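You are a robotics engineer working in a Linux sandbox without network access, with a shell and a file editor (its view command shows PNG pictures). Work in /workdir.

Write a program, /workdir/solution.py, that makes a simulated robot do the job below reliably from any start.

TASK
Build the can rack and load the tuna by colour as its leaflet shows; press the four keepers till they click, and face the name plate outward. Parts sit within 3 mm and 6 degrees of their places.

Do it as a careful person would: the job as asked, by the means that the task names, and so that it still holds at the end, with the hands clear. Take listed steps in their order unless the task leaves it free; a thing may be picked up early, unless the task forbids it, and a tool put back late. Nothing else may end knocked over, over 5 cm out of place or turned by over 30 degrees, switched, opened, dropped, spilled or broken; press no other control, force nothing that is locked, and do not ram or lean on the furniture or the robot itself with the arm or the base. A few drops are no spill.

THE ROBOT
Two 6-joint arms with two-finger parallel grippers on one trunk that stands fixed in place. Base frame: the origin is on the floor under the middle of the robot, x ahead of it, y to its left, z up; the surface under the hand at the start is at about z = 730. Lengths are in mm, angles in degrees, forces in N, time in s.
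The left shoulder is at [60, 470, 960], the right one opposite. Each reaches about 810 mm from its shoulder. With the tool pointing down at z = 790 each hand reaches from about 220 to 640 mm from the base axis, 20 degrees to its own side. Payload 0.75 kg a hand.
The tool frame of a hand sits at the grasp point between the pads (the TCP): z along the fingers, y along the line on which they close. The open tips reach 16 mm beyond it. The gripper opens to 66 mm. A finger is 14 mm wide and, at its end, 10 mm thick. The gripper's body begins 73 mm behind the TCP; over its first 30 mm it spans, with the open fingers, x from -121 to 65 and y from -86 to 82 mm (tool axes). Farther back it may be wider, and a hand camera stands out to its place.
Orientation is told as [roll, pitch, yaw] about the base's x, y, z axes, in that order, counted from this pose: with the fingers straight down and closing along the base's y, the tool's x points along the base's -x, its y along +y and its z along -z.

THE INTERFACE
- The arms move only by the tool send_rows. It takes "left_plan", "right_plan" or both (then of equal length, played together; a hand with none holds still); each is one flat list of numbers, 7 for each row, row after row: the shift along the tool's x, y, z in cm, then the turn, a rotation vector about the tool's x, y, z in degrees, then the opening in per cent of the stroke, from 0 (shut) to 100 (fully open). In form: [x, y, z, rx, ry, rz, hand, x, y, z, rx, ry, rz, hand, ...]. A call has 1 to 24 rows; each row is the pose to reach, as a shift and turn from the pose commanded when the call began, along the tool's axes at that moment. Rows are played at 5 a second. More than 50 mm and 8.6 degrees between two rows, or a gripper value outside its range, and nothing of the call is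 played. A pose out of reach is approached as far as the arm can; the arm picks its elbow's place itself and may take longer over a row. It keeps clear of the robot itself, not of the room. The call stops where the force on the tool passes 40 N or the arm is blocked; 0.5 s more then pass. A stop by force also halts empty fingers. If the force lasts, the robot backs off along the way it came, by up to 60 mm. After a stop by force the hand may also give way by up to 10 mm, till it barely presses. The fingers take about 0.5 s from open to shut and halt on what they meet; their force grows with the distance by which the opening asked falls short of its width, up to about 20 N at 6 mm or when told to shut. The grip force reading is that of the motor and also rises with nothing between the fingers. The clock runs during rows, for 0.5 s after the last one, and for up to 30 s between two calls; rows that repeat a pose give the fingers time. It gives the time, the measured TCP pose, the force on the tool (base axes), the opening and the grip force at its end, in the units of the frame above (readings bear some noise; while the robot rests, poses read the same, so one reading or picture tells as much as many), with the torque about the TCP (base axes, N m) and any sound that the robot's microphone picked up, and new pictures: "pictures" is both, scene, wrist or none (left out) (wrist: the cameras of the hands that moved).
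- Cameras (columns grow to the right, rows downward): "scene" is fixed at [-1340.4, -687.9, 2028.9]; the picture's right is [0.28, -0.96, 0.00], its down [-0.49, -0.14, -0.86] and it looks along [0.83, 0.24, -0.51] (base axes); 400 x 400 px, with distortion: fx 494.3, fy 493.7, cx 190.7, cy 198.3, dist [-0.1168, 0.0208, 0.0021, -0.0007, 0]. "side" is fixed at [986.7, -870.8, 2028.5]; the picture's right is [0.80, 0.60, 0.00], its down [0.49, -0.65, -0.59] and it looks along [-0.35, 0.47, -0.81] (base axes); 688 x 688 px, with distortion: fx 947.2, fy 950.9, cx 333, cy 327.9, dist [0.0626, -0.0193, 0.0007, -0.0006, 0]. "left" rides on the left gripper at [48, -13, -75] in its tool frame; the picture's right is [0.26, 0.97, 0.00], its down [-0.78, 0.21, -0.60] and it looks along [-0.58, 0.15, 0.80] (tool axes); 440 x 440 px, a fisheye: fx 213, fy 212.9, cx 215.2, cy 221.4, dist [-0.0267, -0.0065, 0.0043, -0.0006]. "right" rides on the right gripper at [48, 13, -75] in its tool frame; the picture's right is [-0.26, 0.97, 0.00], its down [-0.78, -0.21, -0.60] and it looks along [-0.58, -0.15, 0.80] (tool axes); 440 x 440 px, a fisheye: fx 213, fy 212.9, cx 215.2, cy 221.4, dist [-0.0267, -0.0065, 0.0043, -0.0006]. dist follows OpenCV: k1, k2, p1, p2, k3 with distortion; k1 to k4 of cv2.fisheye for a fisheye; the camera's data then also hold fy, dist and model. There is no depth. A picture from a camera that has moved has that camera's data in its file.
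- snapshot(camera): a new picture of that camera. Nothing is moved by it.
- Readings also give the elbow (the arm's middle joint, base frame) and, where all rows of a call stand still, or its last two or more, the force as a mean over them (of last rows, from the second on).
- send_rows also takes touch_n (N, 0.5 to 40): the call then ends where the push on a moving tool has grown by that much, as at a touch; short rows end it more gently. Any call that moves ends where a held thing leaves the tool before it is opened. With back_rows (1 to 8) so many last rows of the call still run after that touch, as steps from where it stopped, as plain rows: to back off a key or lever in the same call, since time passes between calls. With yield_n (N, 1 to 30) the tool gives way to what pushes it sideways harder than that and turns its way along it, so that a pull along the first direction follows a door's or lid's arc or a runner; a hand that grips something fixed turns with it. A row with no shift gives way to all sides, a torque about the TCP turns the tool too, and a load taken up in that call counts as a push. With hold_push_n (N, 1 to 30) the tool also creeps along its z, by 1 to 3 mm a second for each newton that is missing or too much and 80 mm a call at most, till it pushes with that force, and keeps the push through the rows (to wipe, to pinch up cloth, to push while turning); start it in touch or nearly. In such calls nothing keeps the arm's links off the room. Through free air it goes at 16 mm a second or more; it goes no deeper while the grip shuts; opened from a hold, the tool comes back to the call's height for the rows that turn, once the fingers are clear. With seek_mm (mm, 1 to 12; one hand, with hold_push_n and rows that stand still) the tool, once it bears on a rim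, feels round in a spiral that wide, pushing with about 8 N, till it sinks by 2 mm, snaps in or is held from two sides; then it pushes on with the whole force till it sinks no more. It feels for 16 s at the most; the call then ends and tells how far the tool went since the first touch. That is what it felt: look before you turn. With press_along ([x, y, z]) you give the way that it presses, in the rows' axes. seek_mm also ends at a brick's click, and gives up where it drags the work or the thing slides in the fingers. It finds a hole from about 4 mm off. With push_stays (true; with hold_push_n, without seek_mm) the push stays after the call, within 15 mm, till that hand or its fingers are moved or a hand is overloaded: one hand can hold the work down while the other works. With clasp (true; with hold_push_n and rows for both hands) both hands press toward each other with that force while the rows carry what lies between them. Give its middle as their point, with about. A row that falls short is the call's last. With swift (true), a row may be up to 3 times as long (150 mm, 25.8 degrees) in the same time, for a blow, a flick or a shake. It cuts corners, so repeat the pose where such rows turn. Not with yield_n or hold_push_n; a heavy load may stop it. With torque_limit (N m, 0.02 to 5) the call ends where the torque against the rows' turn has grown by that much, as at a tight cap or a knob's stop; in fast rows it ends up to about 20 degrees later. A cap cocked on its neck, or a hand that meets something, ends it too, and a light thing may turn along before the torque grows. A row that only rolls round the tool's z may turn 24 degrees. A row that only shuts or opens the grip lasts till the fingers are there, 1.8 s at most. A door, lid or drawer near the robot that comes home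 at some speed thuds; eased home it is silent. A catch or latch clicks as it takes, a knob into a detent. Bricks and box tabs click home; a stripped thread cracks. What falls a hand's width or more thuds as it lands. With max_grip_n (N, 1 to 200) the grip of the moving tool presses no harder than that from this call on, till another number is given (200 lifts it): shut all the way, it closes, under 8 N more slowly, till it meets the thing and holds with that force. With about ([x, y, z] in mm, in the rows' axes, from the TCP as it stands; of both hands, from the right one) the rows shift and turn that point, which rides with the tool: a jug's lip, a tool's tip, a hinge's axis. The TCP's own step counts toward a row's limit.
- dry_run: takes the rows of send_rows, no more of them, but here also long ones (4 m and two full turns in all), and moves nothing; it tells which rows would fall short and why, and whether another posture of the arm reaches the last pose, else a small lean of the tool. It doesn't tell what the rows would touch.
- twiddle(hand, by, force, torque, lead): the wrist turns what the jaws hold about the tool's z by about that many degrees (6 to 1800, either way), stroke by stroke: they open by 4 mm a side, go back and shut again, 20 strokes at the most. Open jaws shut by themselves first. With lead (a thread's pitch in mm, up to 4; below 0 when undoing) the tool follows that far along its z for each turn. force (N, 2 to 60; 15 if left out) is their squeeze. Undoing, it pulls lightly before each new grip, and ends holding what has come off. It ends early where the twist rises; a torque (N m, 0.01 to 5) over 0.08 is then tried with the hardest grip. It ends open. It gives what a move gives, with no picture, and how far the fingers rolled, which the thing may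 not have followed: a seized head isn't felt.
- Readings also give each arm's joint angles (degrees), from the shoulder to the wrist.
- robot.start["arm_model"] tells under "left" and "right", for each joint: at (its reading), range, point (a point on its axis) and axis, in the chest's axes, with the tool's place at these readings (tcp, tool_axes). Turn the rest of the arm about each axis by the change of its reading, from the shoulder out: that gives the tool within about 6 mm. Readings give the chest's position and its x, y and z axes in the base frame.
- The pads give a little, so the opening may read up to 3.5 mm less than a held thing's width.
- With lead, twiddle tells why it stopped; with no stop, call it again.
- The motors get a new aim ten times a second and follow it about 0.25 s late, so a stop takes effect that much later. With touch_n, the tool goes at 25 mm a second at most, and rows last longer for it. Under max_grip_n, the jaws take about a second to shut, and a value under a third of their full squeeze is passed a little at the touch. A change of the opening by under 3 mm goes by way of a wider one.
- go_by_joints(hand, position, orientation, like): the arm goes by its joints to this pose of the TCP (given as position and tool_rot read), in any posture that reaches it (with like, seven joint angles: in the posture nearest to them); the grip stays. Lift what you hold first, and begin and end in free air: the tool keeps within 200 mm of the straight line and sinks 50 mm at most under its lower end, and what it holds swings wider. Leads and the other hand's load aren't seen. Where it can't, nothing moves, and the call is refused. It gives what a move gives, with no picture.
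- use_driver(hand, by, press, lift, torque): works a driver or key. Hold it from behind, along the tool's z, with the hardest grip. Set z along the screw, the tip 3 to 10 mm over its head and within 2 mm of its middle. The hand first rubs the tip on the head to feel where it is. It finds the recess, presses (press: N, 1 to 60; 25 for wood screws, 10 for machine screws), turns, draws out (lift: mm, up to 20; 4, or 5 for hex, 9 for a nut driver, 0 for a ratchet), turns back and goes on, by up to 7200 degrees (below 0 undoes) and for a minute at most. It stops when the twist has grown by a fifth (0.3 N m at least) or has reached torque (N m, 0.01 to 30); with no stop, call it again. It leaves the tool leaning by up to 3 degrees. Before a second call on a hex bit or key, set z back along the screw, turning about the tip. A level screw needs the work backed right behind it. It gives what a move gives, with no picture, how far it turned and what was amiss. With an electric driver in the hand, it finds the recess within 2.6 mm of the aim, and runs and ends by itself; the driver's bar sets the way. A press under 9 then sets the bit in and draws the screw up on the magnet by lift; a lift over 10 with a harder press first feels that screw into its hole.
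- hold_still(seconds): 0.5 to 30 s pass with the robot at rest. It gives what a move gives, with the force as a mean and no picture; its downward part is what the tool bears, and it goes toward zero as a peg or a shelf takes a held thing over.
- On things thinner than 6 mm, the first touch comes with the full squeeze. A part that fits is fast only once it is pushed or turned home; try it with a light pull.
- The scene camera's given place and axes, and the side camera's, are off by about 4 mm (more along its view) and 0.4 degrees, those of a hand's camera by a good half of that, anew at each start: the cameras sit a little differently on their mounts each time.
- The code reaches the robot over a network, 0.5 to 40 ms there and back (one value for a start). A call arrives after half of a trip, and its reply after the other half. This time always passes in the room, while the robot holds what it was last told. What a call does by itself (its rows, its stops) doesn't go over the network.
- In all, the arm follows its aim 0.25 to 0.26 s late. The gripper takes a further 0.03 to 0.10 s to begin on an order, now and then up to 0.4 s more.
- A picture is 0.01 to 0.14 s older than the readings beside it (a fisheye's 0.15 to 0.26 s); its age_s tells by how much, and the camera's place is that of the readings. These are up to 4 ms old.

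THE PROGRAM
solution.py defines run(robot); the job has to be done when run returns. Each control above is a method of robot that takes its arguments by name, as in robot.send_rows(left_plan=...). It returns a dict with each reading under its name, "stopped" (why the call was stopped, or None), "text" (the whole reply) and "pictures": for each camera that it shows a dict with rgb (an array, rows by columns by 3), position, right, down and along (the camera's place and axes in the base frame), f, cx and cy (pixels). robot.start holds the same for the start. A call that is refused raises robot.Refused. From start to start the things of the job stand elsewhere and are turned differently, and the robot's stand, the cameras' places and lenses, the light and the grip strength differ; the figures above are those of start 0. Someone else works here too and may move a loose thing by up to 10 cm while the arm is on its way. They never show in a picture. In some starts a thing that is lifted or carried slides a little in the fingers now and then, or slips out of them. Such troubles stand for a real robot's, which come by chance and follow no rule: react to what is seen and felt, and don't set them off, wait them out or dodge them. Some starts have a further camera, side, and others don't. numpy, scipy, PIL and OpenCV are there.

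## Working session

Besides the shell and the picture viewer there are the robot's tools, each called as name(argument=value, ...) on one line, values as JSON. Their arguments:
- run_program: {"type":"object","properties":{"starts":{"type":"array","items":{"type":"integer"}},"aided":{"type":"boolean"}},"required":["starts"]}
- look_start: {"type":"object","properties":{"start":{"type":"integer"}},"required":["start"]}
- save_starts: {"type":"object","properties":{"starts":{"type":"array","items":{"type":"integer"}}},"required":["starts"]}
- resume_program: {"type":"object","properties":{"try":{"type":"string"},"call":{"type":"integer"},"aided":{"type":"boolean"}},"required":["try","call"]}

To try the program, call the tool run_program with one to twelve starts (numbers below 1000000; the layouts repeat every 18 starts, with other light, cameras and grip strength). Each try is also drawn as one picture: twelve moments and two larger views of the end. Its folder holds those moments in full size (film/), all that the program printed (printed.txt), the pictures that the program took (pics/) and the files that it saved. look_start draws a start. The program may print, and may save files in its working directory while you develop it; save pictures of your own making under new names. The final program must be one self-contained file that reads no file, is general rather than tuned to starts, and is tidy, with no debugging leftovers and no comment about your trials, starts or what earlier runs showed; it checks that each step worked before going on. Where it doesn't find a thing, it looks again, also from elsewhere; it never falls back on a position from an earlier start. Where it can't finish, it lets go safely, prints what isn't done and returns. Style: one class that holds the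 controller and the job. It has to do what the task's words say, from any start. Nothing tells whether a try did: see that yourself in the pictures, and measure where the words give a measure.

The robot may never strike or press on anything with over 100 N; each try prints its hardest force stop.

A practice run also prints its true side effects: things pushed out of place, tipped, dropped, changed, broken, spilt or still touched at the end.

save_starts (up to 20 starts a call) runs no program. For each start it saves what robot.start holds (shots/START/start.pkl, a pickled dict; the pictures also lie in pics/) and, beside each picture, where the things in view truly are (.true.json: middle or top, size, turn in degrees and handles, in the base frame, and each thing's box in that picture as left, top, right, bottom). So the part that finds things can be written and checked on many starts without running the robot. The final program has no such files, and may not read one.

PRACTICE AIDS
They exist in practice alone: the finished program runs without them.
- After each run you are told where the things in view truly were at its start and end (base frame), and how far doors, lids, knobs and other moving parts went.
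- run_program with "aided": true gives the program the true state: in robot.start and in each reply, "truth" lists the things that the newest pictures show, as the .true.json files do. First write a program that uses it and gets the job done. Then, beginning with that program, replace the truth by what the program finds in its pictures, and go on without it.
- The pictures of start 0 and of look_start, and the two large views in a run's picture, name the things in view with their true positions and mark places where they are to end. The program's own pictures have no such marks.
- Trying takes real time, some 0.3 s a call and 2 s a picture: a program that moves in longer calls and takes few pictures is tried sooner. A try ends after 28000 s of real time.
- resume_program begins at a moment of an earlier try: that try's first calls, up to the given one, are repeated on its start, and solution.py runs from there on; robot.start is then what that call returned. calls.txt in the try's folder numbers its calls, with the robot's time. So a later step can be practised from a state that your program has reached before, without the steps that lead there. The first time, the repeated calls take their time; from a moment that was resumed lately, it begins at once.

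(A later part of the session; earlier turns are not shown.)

```bash
cd /workdir; ls -la . src dev runs; wc -l src/*.py
```

```text
.:
total 100
drwxr-xr-x 10 agent agent  4096 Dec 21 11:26 .
drwxr-xr-x 22 root  root   4096 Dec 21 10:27 ..
drwxr-xr-x  2 agent agent  4096 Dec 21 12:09 dev
drwxr-xr-x  2 agent agent  4096 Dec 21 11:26 old
drwxr-xr-x  2 agent agent  4096 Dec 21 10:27 pics
drwxr-xr-x 25 agent agent  4096 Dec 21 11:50 runs
drwxr-xr-x 20 agent agent  4096 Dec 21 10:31 shots
-rw-r--r--  1 agent agent 49582 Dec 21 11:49 solution.py
drwxr-xr-x  2 agent agent  4096 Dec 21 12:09 src
drwxr-xr-x  3 agent agent  4096 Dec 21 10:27 start0
drwxr-xr-x  2 agent agent  4096 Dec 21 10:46 v

dev:
total 312
drwxr-xr-x  2 agent agent  4096 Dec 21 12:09 .
drwxr-xr-x 10 agent agent  4096 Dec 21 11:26 ..
-rw-r--r--  1 agent agent  1674 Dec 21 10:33 base.py
-rw-r--r--  1 agent agent   219 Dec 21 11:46 build.py
-rw-r--r--  1 agent agent  1583 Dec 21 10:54 calib.py
-rw-r--r--  1 agent agent  1982 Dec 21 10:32 cam.py
-rw-r--r--  1 agent agent  2738 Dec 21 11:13 e7.py
-rw-r--r--  1 agent agent  2087 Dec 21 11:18 e8.py
-rw-r--r--  1 agent agent  1898 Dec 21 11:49 e9.py
-rw-r--r--  1 agent agent   580 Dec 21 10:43 ex.py
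-rw-r--r--  1 agent agent   997 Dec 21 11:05 f1.py
-rw-r--r--  1 agent agent  3642 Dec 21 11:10 f2.py
-rw-r--r--  1 agent agent   832 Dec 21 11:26 f3.py
-rw-r--r--  1 agent agent   646 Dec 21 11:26 f4.py
-rw-r--r--  1 agent agent  1191 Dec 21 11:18 g1.py
-rw-r--r--  1 agent agent  1150 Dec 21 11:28 h1.py
-rw-r--r--  1 agent agent  1157 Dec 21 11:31 h2.py
-rw-r--r--  1 agent agent 48729 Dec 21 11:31 hid2.pkl
-rw-r--r--  1 agent agent 78095 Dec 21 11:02 hidden.pkl
-rw-r--r--  1 agent agent  3160 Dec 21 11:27 k1.py
-rw-r--r--  1 agent agent  1147 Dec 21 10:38 kin.py
-rw-r--r--  1 agent agent  1238 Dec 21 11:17 lag.py
-rw-r--r--  1 agent agent  1012 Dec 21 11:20 lag2.py
-rw-r--r--  1 agent agent  1627 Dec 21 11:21 lag3.py
-rw-r--r--  1 agent agent  2821 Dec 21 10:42 lib.py
-rw-r--r--  1 agent agent  1372 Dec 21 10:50 m1.py
-rw-r--r--  1 agent agent  1845 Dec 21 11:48 mock.py
-rw-r--r--  1 agent agent   801 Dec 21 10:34 mont.py
-rw-r--r--  1 agent agent  6109 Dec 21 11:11 mounts.pkl
-rw-r--r--  1 agent agent   657 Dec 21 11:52 p1.py
-rw-r--r--  1 agent agent   859 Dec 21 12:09 p2.py
-rw-r--r--  1 agent agent  2052 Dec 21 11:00 parts0.py
-rw-r--r--  1 agent agent  4483 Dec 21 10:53 poses.pkl
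-rw-r--r--  1 agent agent  5232 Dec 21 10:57 poses2.pkl
-rw-r--r--  1 agent agent   595 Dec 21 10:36 rect.py
-rw-r--r--  1 agent agent  1489 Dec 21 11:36 s1.py
-rw-r--r--  1 agent agent  2737 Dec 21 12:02 s2.py
-rw-r--r--  1 agent agent   638 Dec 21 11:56 s3.py
-rw-r--r--  1 agent agent   531 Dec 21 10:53 t1.py
-rw-r--r--  1 agent agent  1607 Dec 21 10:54 t2.py
-rw-r--r--  1 agent agent  1323 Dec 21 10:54 t3.py
-rw-r--r--  1 agent agent  1293 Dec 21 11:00 t4.py
-rw-r--r--  1 agent agent  1798 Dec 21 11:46 tools.py
-rw-r--r--  1 agent agent  1386 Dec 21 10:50 vis0.py
-rw-r--r--  1 agent agent  1277 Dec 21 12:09 world.py

runs:
total 100
drwxr-xr-x 25 agent agent 4096 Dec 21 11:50 .
drwxr-xr-x 10 agent agent 4096 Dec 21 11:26 ..
drwxr-xr-x  4 agent agent 4096 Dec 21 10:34 002_start5
drwxr-xr-x  4 agent agent 4096 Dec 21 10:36 003_start5
drwxr-xr-x  4 agent agent 4096 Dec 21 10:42 004_start5
drwxr-xr-x  4 agent agent 4096 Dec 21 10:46 005_start1
drwxr-xr-x  4 agent agent 4096 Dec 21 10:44 005_start9
drwxr-xr-x  4 agent agent 4096 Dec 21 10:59 006_start1
drwxr-xr-x  4 agent agent 4096 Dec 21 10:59 006_start10
drwxr-xr-x  4 agent agent 4096 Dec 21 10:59 006_start15
drwxr-xr-x  4 agent agent 4096 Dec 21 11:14 007_start0
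drwxr-xr-x  4 agent agent 4096 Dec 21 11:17 007_start1
drwxr-xr-x  4 agent agent 4096 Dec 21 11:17 007_start10
drwxr-xr-x  4 agent agent 4096 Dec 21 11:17 007_start7
drwxr-xr-x  4 agent agent 4096 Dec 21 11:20 008_start5
drwxr-xr-x  4 agent agent 4096 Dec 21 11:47 009_start0
drwxr-xr-x  4 agent agent 4096 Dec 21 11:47 009_start1
drwxr-xr-x  4 agent agent 4096 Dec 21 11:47 009_start10
drwxr-xr-x  4 agent agent 4096 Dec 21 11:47 009_start14
drwxr-xr-x  4 agent agent 4096 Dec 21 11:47 009_start3
drwxr-xr-x  4 agent agent 4096 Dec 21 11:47 009_start9
drwxr-xr-x  4 agent agent 4096 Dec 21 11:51 010_start0
drwxr-xr-x  4 agent agent 4096 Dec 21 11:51 010_start1
drwxr-xr-x  4 agent agent 4096 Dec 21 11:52 010_start10
drwxr-xr-x  4 agent agent 4096 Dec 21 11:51 010_start9

src:
total 88
drwxr-xr-x  2 agent agent  4096 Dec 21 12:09 .
drwxr-xr-x 10 agent agent  4096 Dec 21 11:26 ..
-rw-r--r--  1 agent agent  2275 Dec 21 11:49 a_geom.py
-rw-r--r--  1 agent agent  5374 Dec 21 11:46 b_shapes.py
-rw-r--r--  1 agent agent 15470 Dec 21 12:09 c_view.py
-rw-r--r--  1 agent agent  3975 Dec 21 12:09 d_arm.py
-rw-r--r--  1 agent agent  3537 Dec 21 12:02 e_hand.py
-rw-r--r--  1 agent agent  7912 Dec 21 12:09 f_parts.py
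-rw-r--r--  1 agent agent  6981 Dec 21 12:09 j1_belief.py
-rw-r--r--  1 agent agent  6551 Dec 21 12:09 j2_drive.py
-rw-r--r--  1 agent agent  9593 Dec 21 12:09 j3_find.py
-rw-r--r--  1 agent agent  6315 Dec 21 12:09 j4_plan.py
   82 src/a_geom.py
  120 src/b_shapes.py
  275 src/c_view.py
   89 src/d_arm.py
   70 src/e_hand.py
  148 src/f_parts.py
  142 src/j1_belief.py
  128 src/j2_drive.py
  169 src/j3_find.py
  105 src/j4_plan.py
 1328 total
```

```bash
cd /workdir; cat src/a_geom.py src/b_shapes.py src/d_arm.py src/e_hand.py
```

```text
import functools
import itertools
import math
from types import SimpleNamespace as Record

import cv2
import numpy as np
from scipy.spatial import ConvexHull
from scipy.spatial.distance import cdist
from scipy.spatial.transform import Rotation

X, Y, Z = np.eye(3)
DOWN = np.diag([-1.0, 1.0, -1.0])
TABLE = 730.0


# ---------------------------------------------------------------- poses (4 x 4; mm and degrees)

def unit(v):
    v = np.asarray(v, float)
    return v / (np.linalg.norm(v, axis=-1, keepdims=True) + 1e-12)


def turn(vector):
    """The rotation matrix of a rotation vector in degrees."""
    return cv2.Rodrigues(np.radians(np.asarray(vector, float)))[0]


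def turn_vector(matrix):
    return Rotation.from_matrix(matrix[:3, :3]).as_rotvec(degrees=True)


def pose(place=(0, 0, 0), axes=None, yaw=0.0):
    m = np.eye(4)
    m[:3, :3] = turn(Z * yaw) if axes is None else axes
    m[:3, 3] = place
    return m


def inv(m):
    return pose(-m[:3, :3].T @ m[:3, 3], m[:3, :3].T)


def apply(m, points):
    return np.asarray(points, float) @ m[:3, :3].T + m[:3, 3]


def shifted(m, by):
    return pose(m[:3, 3] + by, m[:3, :3])


def nudged(m, step):
    """m shifted by step[:3] and turned about its own origin by step[3:], both in the outer axes."""
    return pose(m[:3, 3] + step[:3], turn(step[3:]) @ m[:3, :3])


def gap(a, b):
    """The step that takes b to a."""
    return np.r_[a[:3, 3] - b[:3, 3], turn_vector(a[:3, :3] @ b[:3, :3].T)]


def between(a, b, shift, angle):
    """Poses from after a up to b, at most so far apart."""
    step = gap(b, a)
    count = int(max(np.linalg.norm(step[:3]) / shift, np.linalg.norm(step[3:]) / angle)) + 1
    return [nudged(a, step * k / count) for k in range(1, count)] + [b]


def yaw_of(m):
    return np.degrees(np.arctan2(m[1, 0] - m[0, 1], m[0, 0] + m[1, 1]))


def wrap(angle):
    return (angle + 180.0) % 360.0 - 180.0


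def spread(frame, shift, angle, about):
    """Columns of one-sigma steps of a body at `about` that shifts and turns along the axes of `frame`."""
    axes = frame[:3, :3]
    turns = axes * np.broadcast_to(angle, 3)
    lever = np.cross(np.radians(turns.T), about - frame[:3, 3]).T
    return np.block([[axes * np.broadcast_to(shift, 3), lever], [np.zeros((3, 3)), turns]])


# ---------------------------------------------------------------- shapes

def new_shape(look):
    """Convex solids, which hide and collide, and the edges that a camera can find on them.

    `look` names the picture channel in which the thing is brighter than its surroundings.
    An edge is a row of point, span, the normals of its two faces and the way to its bright side, if known.
    """
    return Record(look=look, planes=np.zeros((0, 10, 4)), corners=np.zeros((0, 3)),
                  edges=np.zeros((0, 5, 3)), tubes=[], middle=None, radius=0.0)


def add_solid(shape, corners):
    planes = np.unique(ConvexHull(corners).equations.round(4), axis=0)
    shape.planes = np.concatenate([shape.planes, [np.resize(planes, (10, 4))]])
    shape.corners = np.concatenate([shape.corners, corners])
    shape.middle = (shape.corners.min(axis=0) + shape.corners.max(axis=0)) / 2
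    shape.radius = np.linalg.norm(shape.corners - shape.middle, axis=1).max()
    return shape


def add_block(shape, low, high):
    return add_solid(shape, list(itertools.product(*zip(low, high))))


def add_drum(shape, y0, y1, radius):
    ring = [(np.cos(a), np.sin(a)) for a in np.radians(np.arange(0, 360, 45))]
    add_solid(shape, [(1.04 * radius * x, y, 1.04 * radius * z) for x, z in ring for y in (y0, y1)])


def add_line(shape, a, b, face, other, bright=(0, 0, 0), pitch=2.0):
    a, b = np.array(a, float), np.array(b, float)
    n = max(1, round(np.linalg.norm(b - a) / pitch))
    rows = [[a + (b - a) * (i + 0.5) / n, (b - a) / n, face, other, bright] for i in range(n)]
    shape.edges = np.concatenate([shape.edges, rows])


def add_box(shape, low, high):
    add_block(shape, low, high)
    ends = np.array([low, high], float)
    for k, u, v in itertools.product(range(3), (0, 1), (0, 1)):
        i, j = (k + 1) % 3, (k + 2) % 3
        a = ends[0].copy()
        a[i], a[j] = ends[u, i], ends[v, j]
        b = a.copy()
        b[k] = high[k]
        add_line(shape, a, b, np.eye(3)[i] * (2 * u - 1), np.eye(3)[j] * (2 * v - 1))


def add_outline(shape, x0, x1, y0, y1, sign, pitch=3.0):
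    """The rim of a bright level face at z = 0 (sign 1), or of a dark recess in it (sign -1)."""
    for a, b, out in (((x0, y0), (x0, y1), -X), ((x1, y0), (x1, y1), X),
                      ((x0, y0), (x1, y0), -Y), ((x0, y1), (x1, y1), Y)):
        add_line(shape, (*a, 0), (*b, 0), Z, sign * out, -sign * out, pitch)


def add_circle(shape, centre, axis, radius, count, kind):
    u = unit(np.cross(axis, X))
    for angle in np.arange(count) * 2 * np.pi / count:
        out = u * np.cos(angle) + np.cross(axis, u) * np.sin(angle)
        faces = {'rim': (axis, out, 0 * X), 'hole': (axis, axis, out), 'band': (out, out, -axis)}[kind]
        row = [centre + radius * out, np.cross(axis, out) * 2 * np.pi * radius / count, *faces]
        shape.edges = np.concatenate([shape.edges, [row]])


def add_tube(shape, y0, y1, radius, count):
    """A cylinder's flank along y, which shows as two outlines."""
    shape.tubes += [(y0 + (y1 - y0) * (i + 0.5) / count, (y1 - y0) / count, radius) for i in range(count)]


def edges_from(shape, eye):
    """The shape's edges, with the outlines of its tubes for an eye at this place."""
    rows, away = [shape.edges], np.hypot(eye[0], eye[2])
    to_eye = eye * (1, 0, 1) / away
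    across = np.array([to_eye[2], 0, -to_eye[0]])
    for y, span, radius in shape.tubes:
        c = min(radius / away, 1)
        for side in (-1, 1):
            out = c * to_eye + side * np.sqrt(1 - c * c) * across
            rows.append([[y * Y + radius * out, span * Y, to_eye, -to_eye, -out]])
    return np.concatenate(rows)


def hidden(points, things):
    """Which points lie behind one of the things, each a (shape, pose), as seen from the origin."""
    out, length = np.zeros(len(points), bool), np.linalg.norm(points, axis=1)
    for shape, at in things:
        middle = apply(at, shape.middle)
        along = np.clip(points @ middle / length, 0, length)
        near = middle @ middle - 2 * along * (points @ middle) / length + along ** 2 < shape.radius ** 2
        if near.any():
            normals = shape.planes[..., :3] @ at[:3, :3].T
            height = (shape.planes[..., 3] - normals @ at[:3, 3] + 0.25)[..., None]
            slope = normals @ points[near].T
            t = -height / np.where(np.abs(slope) < 1e-9, 1e-9, slope)
            enter, leave = np.where(slope < 0, t, 0).max(axis=1), np.where(slope < 0, 1, t).min(axis=1)
            out[near] |= ((enter < leave) & (enter < 1 - 0.5 / length[near])).any(axis=0)
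    return out


def room(balls, things, enough=30.0):
    """The least gap between the balls (rows of x, y, z, radius) and the things, up to `enough`."""
    for shape, at in things:
        local = (balls[:, :3] - at[:3, 3]) @ at[:3, :3]
        near = ((local - shape.middle) ** 2).sum(axis=1) < (shape.radius + enough + balls[:, 3]) ** 2
        if near.any():
            heights = shape.planes[..., :3] @ local[near].T + shape.planes[..., 3:]
            enough = min(enough, (heights.max(axis=1) - balls[near, 3]).min())
    return enough


def moved(at, balls):
    return np.column_stack([apply(at, balls[:, :3]), balls[:, 3]])


def apart(balls, others):
    """The least gap between two sets of balls."""
    return (cdist(balls[:, :3], others[:, :3]) - balls[:, 3:] - others[:, 3]).min()


# ---------------------------------------------------------------- the arms

STIFFNESS = np.array([1.2, 3.9, 3.7, 0.9, 1.5, 0.2])  # N m per degree


def tool_pose(reply, name):
    axes = Rotation.from_euler('xyz', reply[name + '_tool_rot'], degrees=True).as_matrix() @ DOWN
    return pose(reply[name + '_position'], axes)


def new_arm(start, name):
    model = start['arm_model'][name]
    shoulder, elbow, wrist, tcp = np.array([*(model['point'][k] for k in (1, 3, 5)), model['tcp']])
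    lengths = np.linalg.norm([elbow - shoulder, wrist - elbow, tcp - wrist], axis=1)
    return Record(name=name, shoulder=shoulder + start['chest position'], lengths=lengths)


def chain(arm, q):
    """The tool's pose, the joints' origins and their axes.

    The angles are heading, upper arm from the vertical, elbow bend, forearm roll, wrist pitch and tool roll.
    """
    axes, place, origins, directions = np.eye(3), arm.shoulder, [], []
    for angle, about, length in zip(q, (Z, Y, Y, Z, Y, Z), (0, *arm.lengths[:2], 0, 0, arm.lengths[2])):
        origins.append(place)
        directions.append(axes @ about)
        axes = axes @ turn(about * angle)
        place = place + length * axes[:, 2]
    return pose(place, axes), np.array(origins), np.array(directions)


def jacobian(arm, q):
    """The step of the tool per degree of each joint."""
    tool, origins, directions = chain(arm, q)
    return np.vstack([np.radians(np.cross(directions, tool[:3, 3] - origins)).T, directions.T])


def angles(arm, tool):
    """The joint angles for a tool pose; a pose out of reach gives a straight elbow."""
    upper, fore, hand = arm.lengths
    x, y, z = tool[:3, 3] - hand * tool[:3, 2] - arm.shoulder
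    bend = math.acos(min(1.0, max(-1.0, (x * x + y * y + z * z - upper ** 2 - fore ** 2) / (2 * upper * fore))))
    lean = math.atan2(math.hypot(x, y), z) - math.atan2(fore * math.sin(bend), upper + fore * math.cos(bend))
    heading, lean, bend = np.degrees([math.atan2(y, x), lean, bend])
    w = (turn(Z * heading) @ turn(Y * (lean + bend))).T @ tool[:3, :3]
    wrist = math.atan2(w[1, 2], w[0, 2]), math.acos(min(1.0, max(-1.0, w[2, 2]))), math.atan2(w[2, 1], -w[2, 0])
    return np.array([heading, lean, bend, *np.degrees(wrist)])


def margins(q):
    return np.minimum(q - (-130, -90, 5, -175, 2, -175), (130, 81, 164, 175, 125, 175) - q)


def usable(q):
    return margins(q).min() > 0


def strain(q, lenience=0.0):
    """0 for an easy posture, more near the joints' limits or a straight wrist, inf where too little is to spare."""
    spare = margins(q) - (8, 3, 8, 8, 8, 8)
    return np.maximum(0, 1 - spare / (20, 5, 20, 20, 20, 20)).sum() if spare.min() > -lenience else np.inf


def lag(arm, q):
    """How far its own weight drags each joint off its aim, and how far friction holds it back either way."""
    tool, origins, directions = chain(arm, q)
    elbow, wrist, tip = (np.cross(place - origins, directions)[:, 2] / 1000 for place in (origins[2], origins[4], tool[:3, 3]))
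    sag = elbow * (0, 0.73, 0, 0, 0, 0) + wrist * (0, 0.2, 2.05, 0, 0, 0) + tip * (0, 1.71, 0, 2.35, 1.47, 0)
    return sag, np.array([0.28, 0.07 + 0.59 * abs(sag[1]), 0.43, 0.13, 0.12, 0.32])


def give(arm, q, force, at):
    """How far each joint yields to a force (N) on this point."""
    _, origins, directions = chain(arm, q)
    return (np.cross(at - origins, force) * directions).sum(axis=1) / 1000 / STIFFNESS


def paced(arm, corners, speed):
    """Postures along straight lines between the corners, for rows of up to `speed` mm that ease in and out."""
    path = []
    for a, b in zip(corners, corners[1:]):
        steps = np.array([jacobian(arm, q) @ (b - a) for q in np.linspace(a, b, 5)])
        size = np.linalg.norm(steps.reshape(-1, 2, 3), axis=2) * (1, 5.2)
        weights = np.ones(int(size.max() / speed) + 2)
        weights[[0, -1]] = 0.5
        path += [a + (b - a) * share for share in np.cumsum(weights) / weights.sum()]
    return path


# ---------------------------------------------------------------- the hands (tool frame)

OPEN = 66.0
FINGER = (  # convex pieces, as x, depth behind the pad's face, z
    [(x, t, 14.5) for x in (-1.1, 8.5) for t in (0, 2.3)]
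    + [(-17, 4, -30), (-17, 21, -30), (18, 4, -30), (18, 21, -30), (-27, 6, -57), (-27, 25, -57), (24, 6, -57), (24, 26, -57)],
    [(x, t, z) for t in (5.5, 27) for x, z in ((19, -38), (29, -51), (31, -57), (29, -63), (24, -76), (-22, -76), (-27, -57))])


def finger(points, width, side):
    return (np.asarray(points, float) + (-0.3, width / 2, 1.2)) * (1, side, 1)


def stated_mount(reply, name):
    picture = reply['pictures'][name]
    axes = Rotation.from_matrix(np.array([picture[k] for k in ('right', 'down', 'along')]).T).as_matrix()
    return inv(tool_pose(reply, name)) @ pose(picture['position'], axes)


def finger_outline(width, far):
    """The dark edges that the fingers show to their own camera, from which finger `far` is the farther."""
    shape = new_shape('black')
    for side in (-1, 1):
        lines = [((-1.9, 0.2, 12.6), (-23.7, 6.2, -48), (1, 1, 0)), ((0.8, 0, 14.5), (6.6, 0, 14.5), (0, 1, -1)),
                 ((9, 3.2, 12.3), (15.8, 17, -21.1), (-1, -1, 0))]
        if side == far:
            lines += [((13, 7.1, -57.4), (19, 7.1, -57.4), (0, 0, -1)), ((8.3, 4.7, -33), (10.4, 5.8, -44), (1, 0, 0))]
        for a, b, bright in lines:
            add_line(shape, finger(a, width, side), finger(b, width, side), X - Z, X - Z, np.multiply(bright, (1, side, 1)))
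    return add_block(shape, (0, 0, -200), (1, 1, -199))


def hide_fingers(view, mount, width):
    """Take the hand's own fingers and rail out of the view's free pixels."""
    mask = np.zeros(view.free.shape, np.uint8)
    for piece, side in itertools.product(FINGER, (-1, 1)):
        corners = apply(inv(mount), finger(piece, width, side))
        shares = np.linspace(0, 1, 7)[:, None, None, None]
        pixels = project(view, corners[:, None] * shares + corners * (1 - shares)).reshape(-1, 2)
        cv2.fillConvexPoly(mask, cv2.convexHull(pixels.round().astype(np.int32)), 1)
    mask[int(view.centre[1] + 0.65 * view.focal[1]):] = 1
    view.free &= cv2.dilate(mask, np.ones((7, 7), np.uint8)) == 0


@functools.cache
def hand_shape(width):
    shape = new_shape('dark')
    for side in (-1, 1):
        add_solid(shape, finger(FINGER[0][:4] + FINGER[0][8:], width, side))
    for low, high in (((-27, -80, -105), (31, 80, -60)), ((-120, -26, -148), (24, 26, -97)), ((-38, -38, -235), (38, 38, -100))):
        add_block(shape, low, high)
    return shape


@functools.cache
def hand_balls(width):
    """Balls that fill the fingers at this opening, followed by those of the gripper's body."""
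    balls = []
    for side, z in itertools.product((-1, 1), (13.3, 10, 6, 1, -5, -12, -20, -29, -39, -50, -62)):
        inner, outer = 0.098 * (14.5 - z), min(2.3 + 0.414 * (14.5 - z), 27)
        back, front = -1.1 - 0.36 * min(14.5 - z, 72), 8.5 + 0.21 * (14.5 - z) + 6 * (z < -45)
        r = (outer - inner) / 2
        for x in np.linspace(back + 0.8 * r, front - 0.8 * r, 3):
            balls.append([*finger((x, inner + r, z), width, side), r])
    balls += [[x, y, -88, 21] for x in (-10, 14) for y in np.linspace(-66, 66, 7)]
    balls += [[54, y, -85, 16] for y in (-13, 13)] + [[-50, 0, -125, 20]]
    balls += [[x, y, z, 23] for x, z in ((-78, -120), (-94, -113), (-103, -130), (-82, -132)) for y in (-10, 10)]
    return np.array(balls + [[-5, 0, z, 40] for z in (-135, -170, -205)])
```

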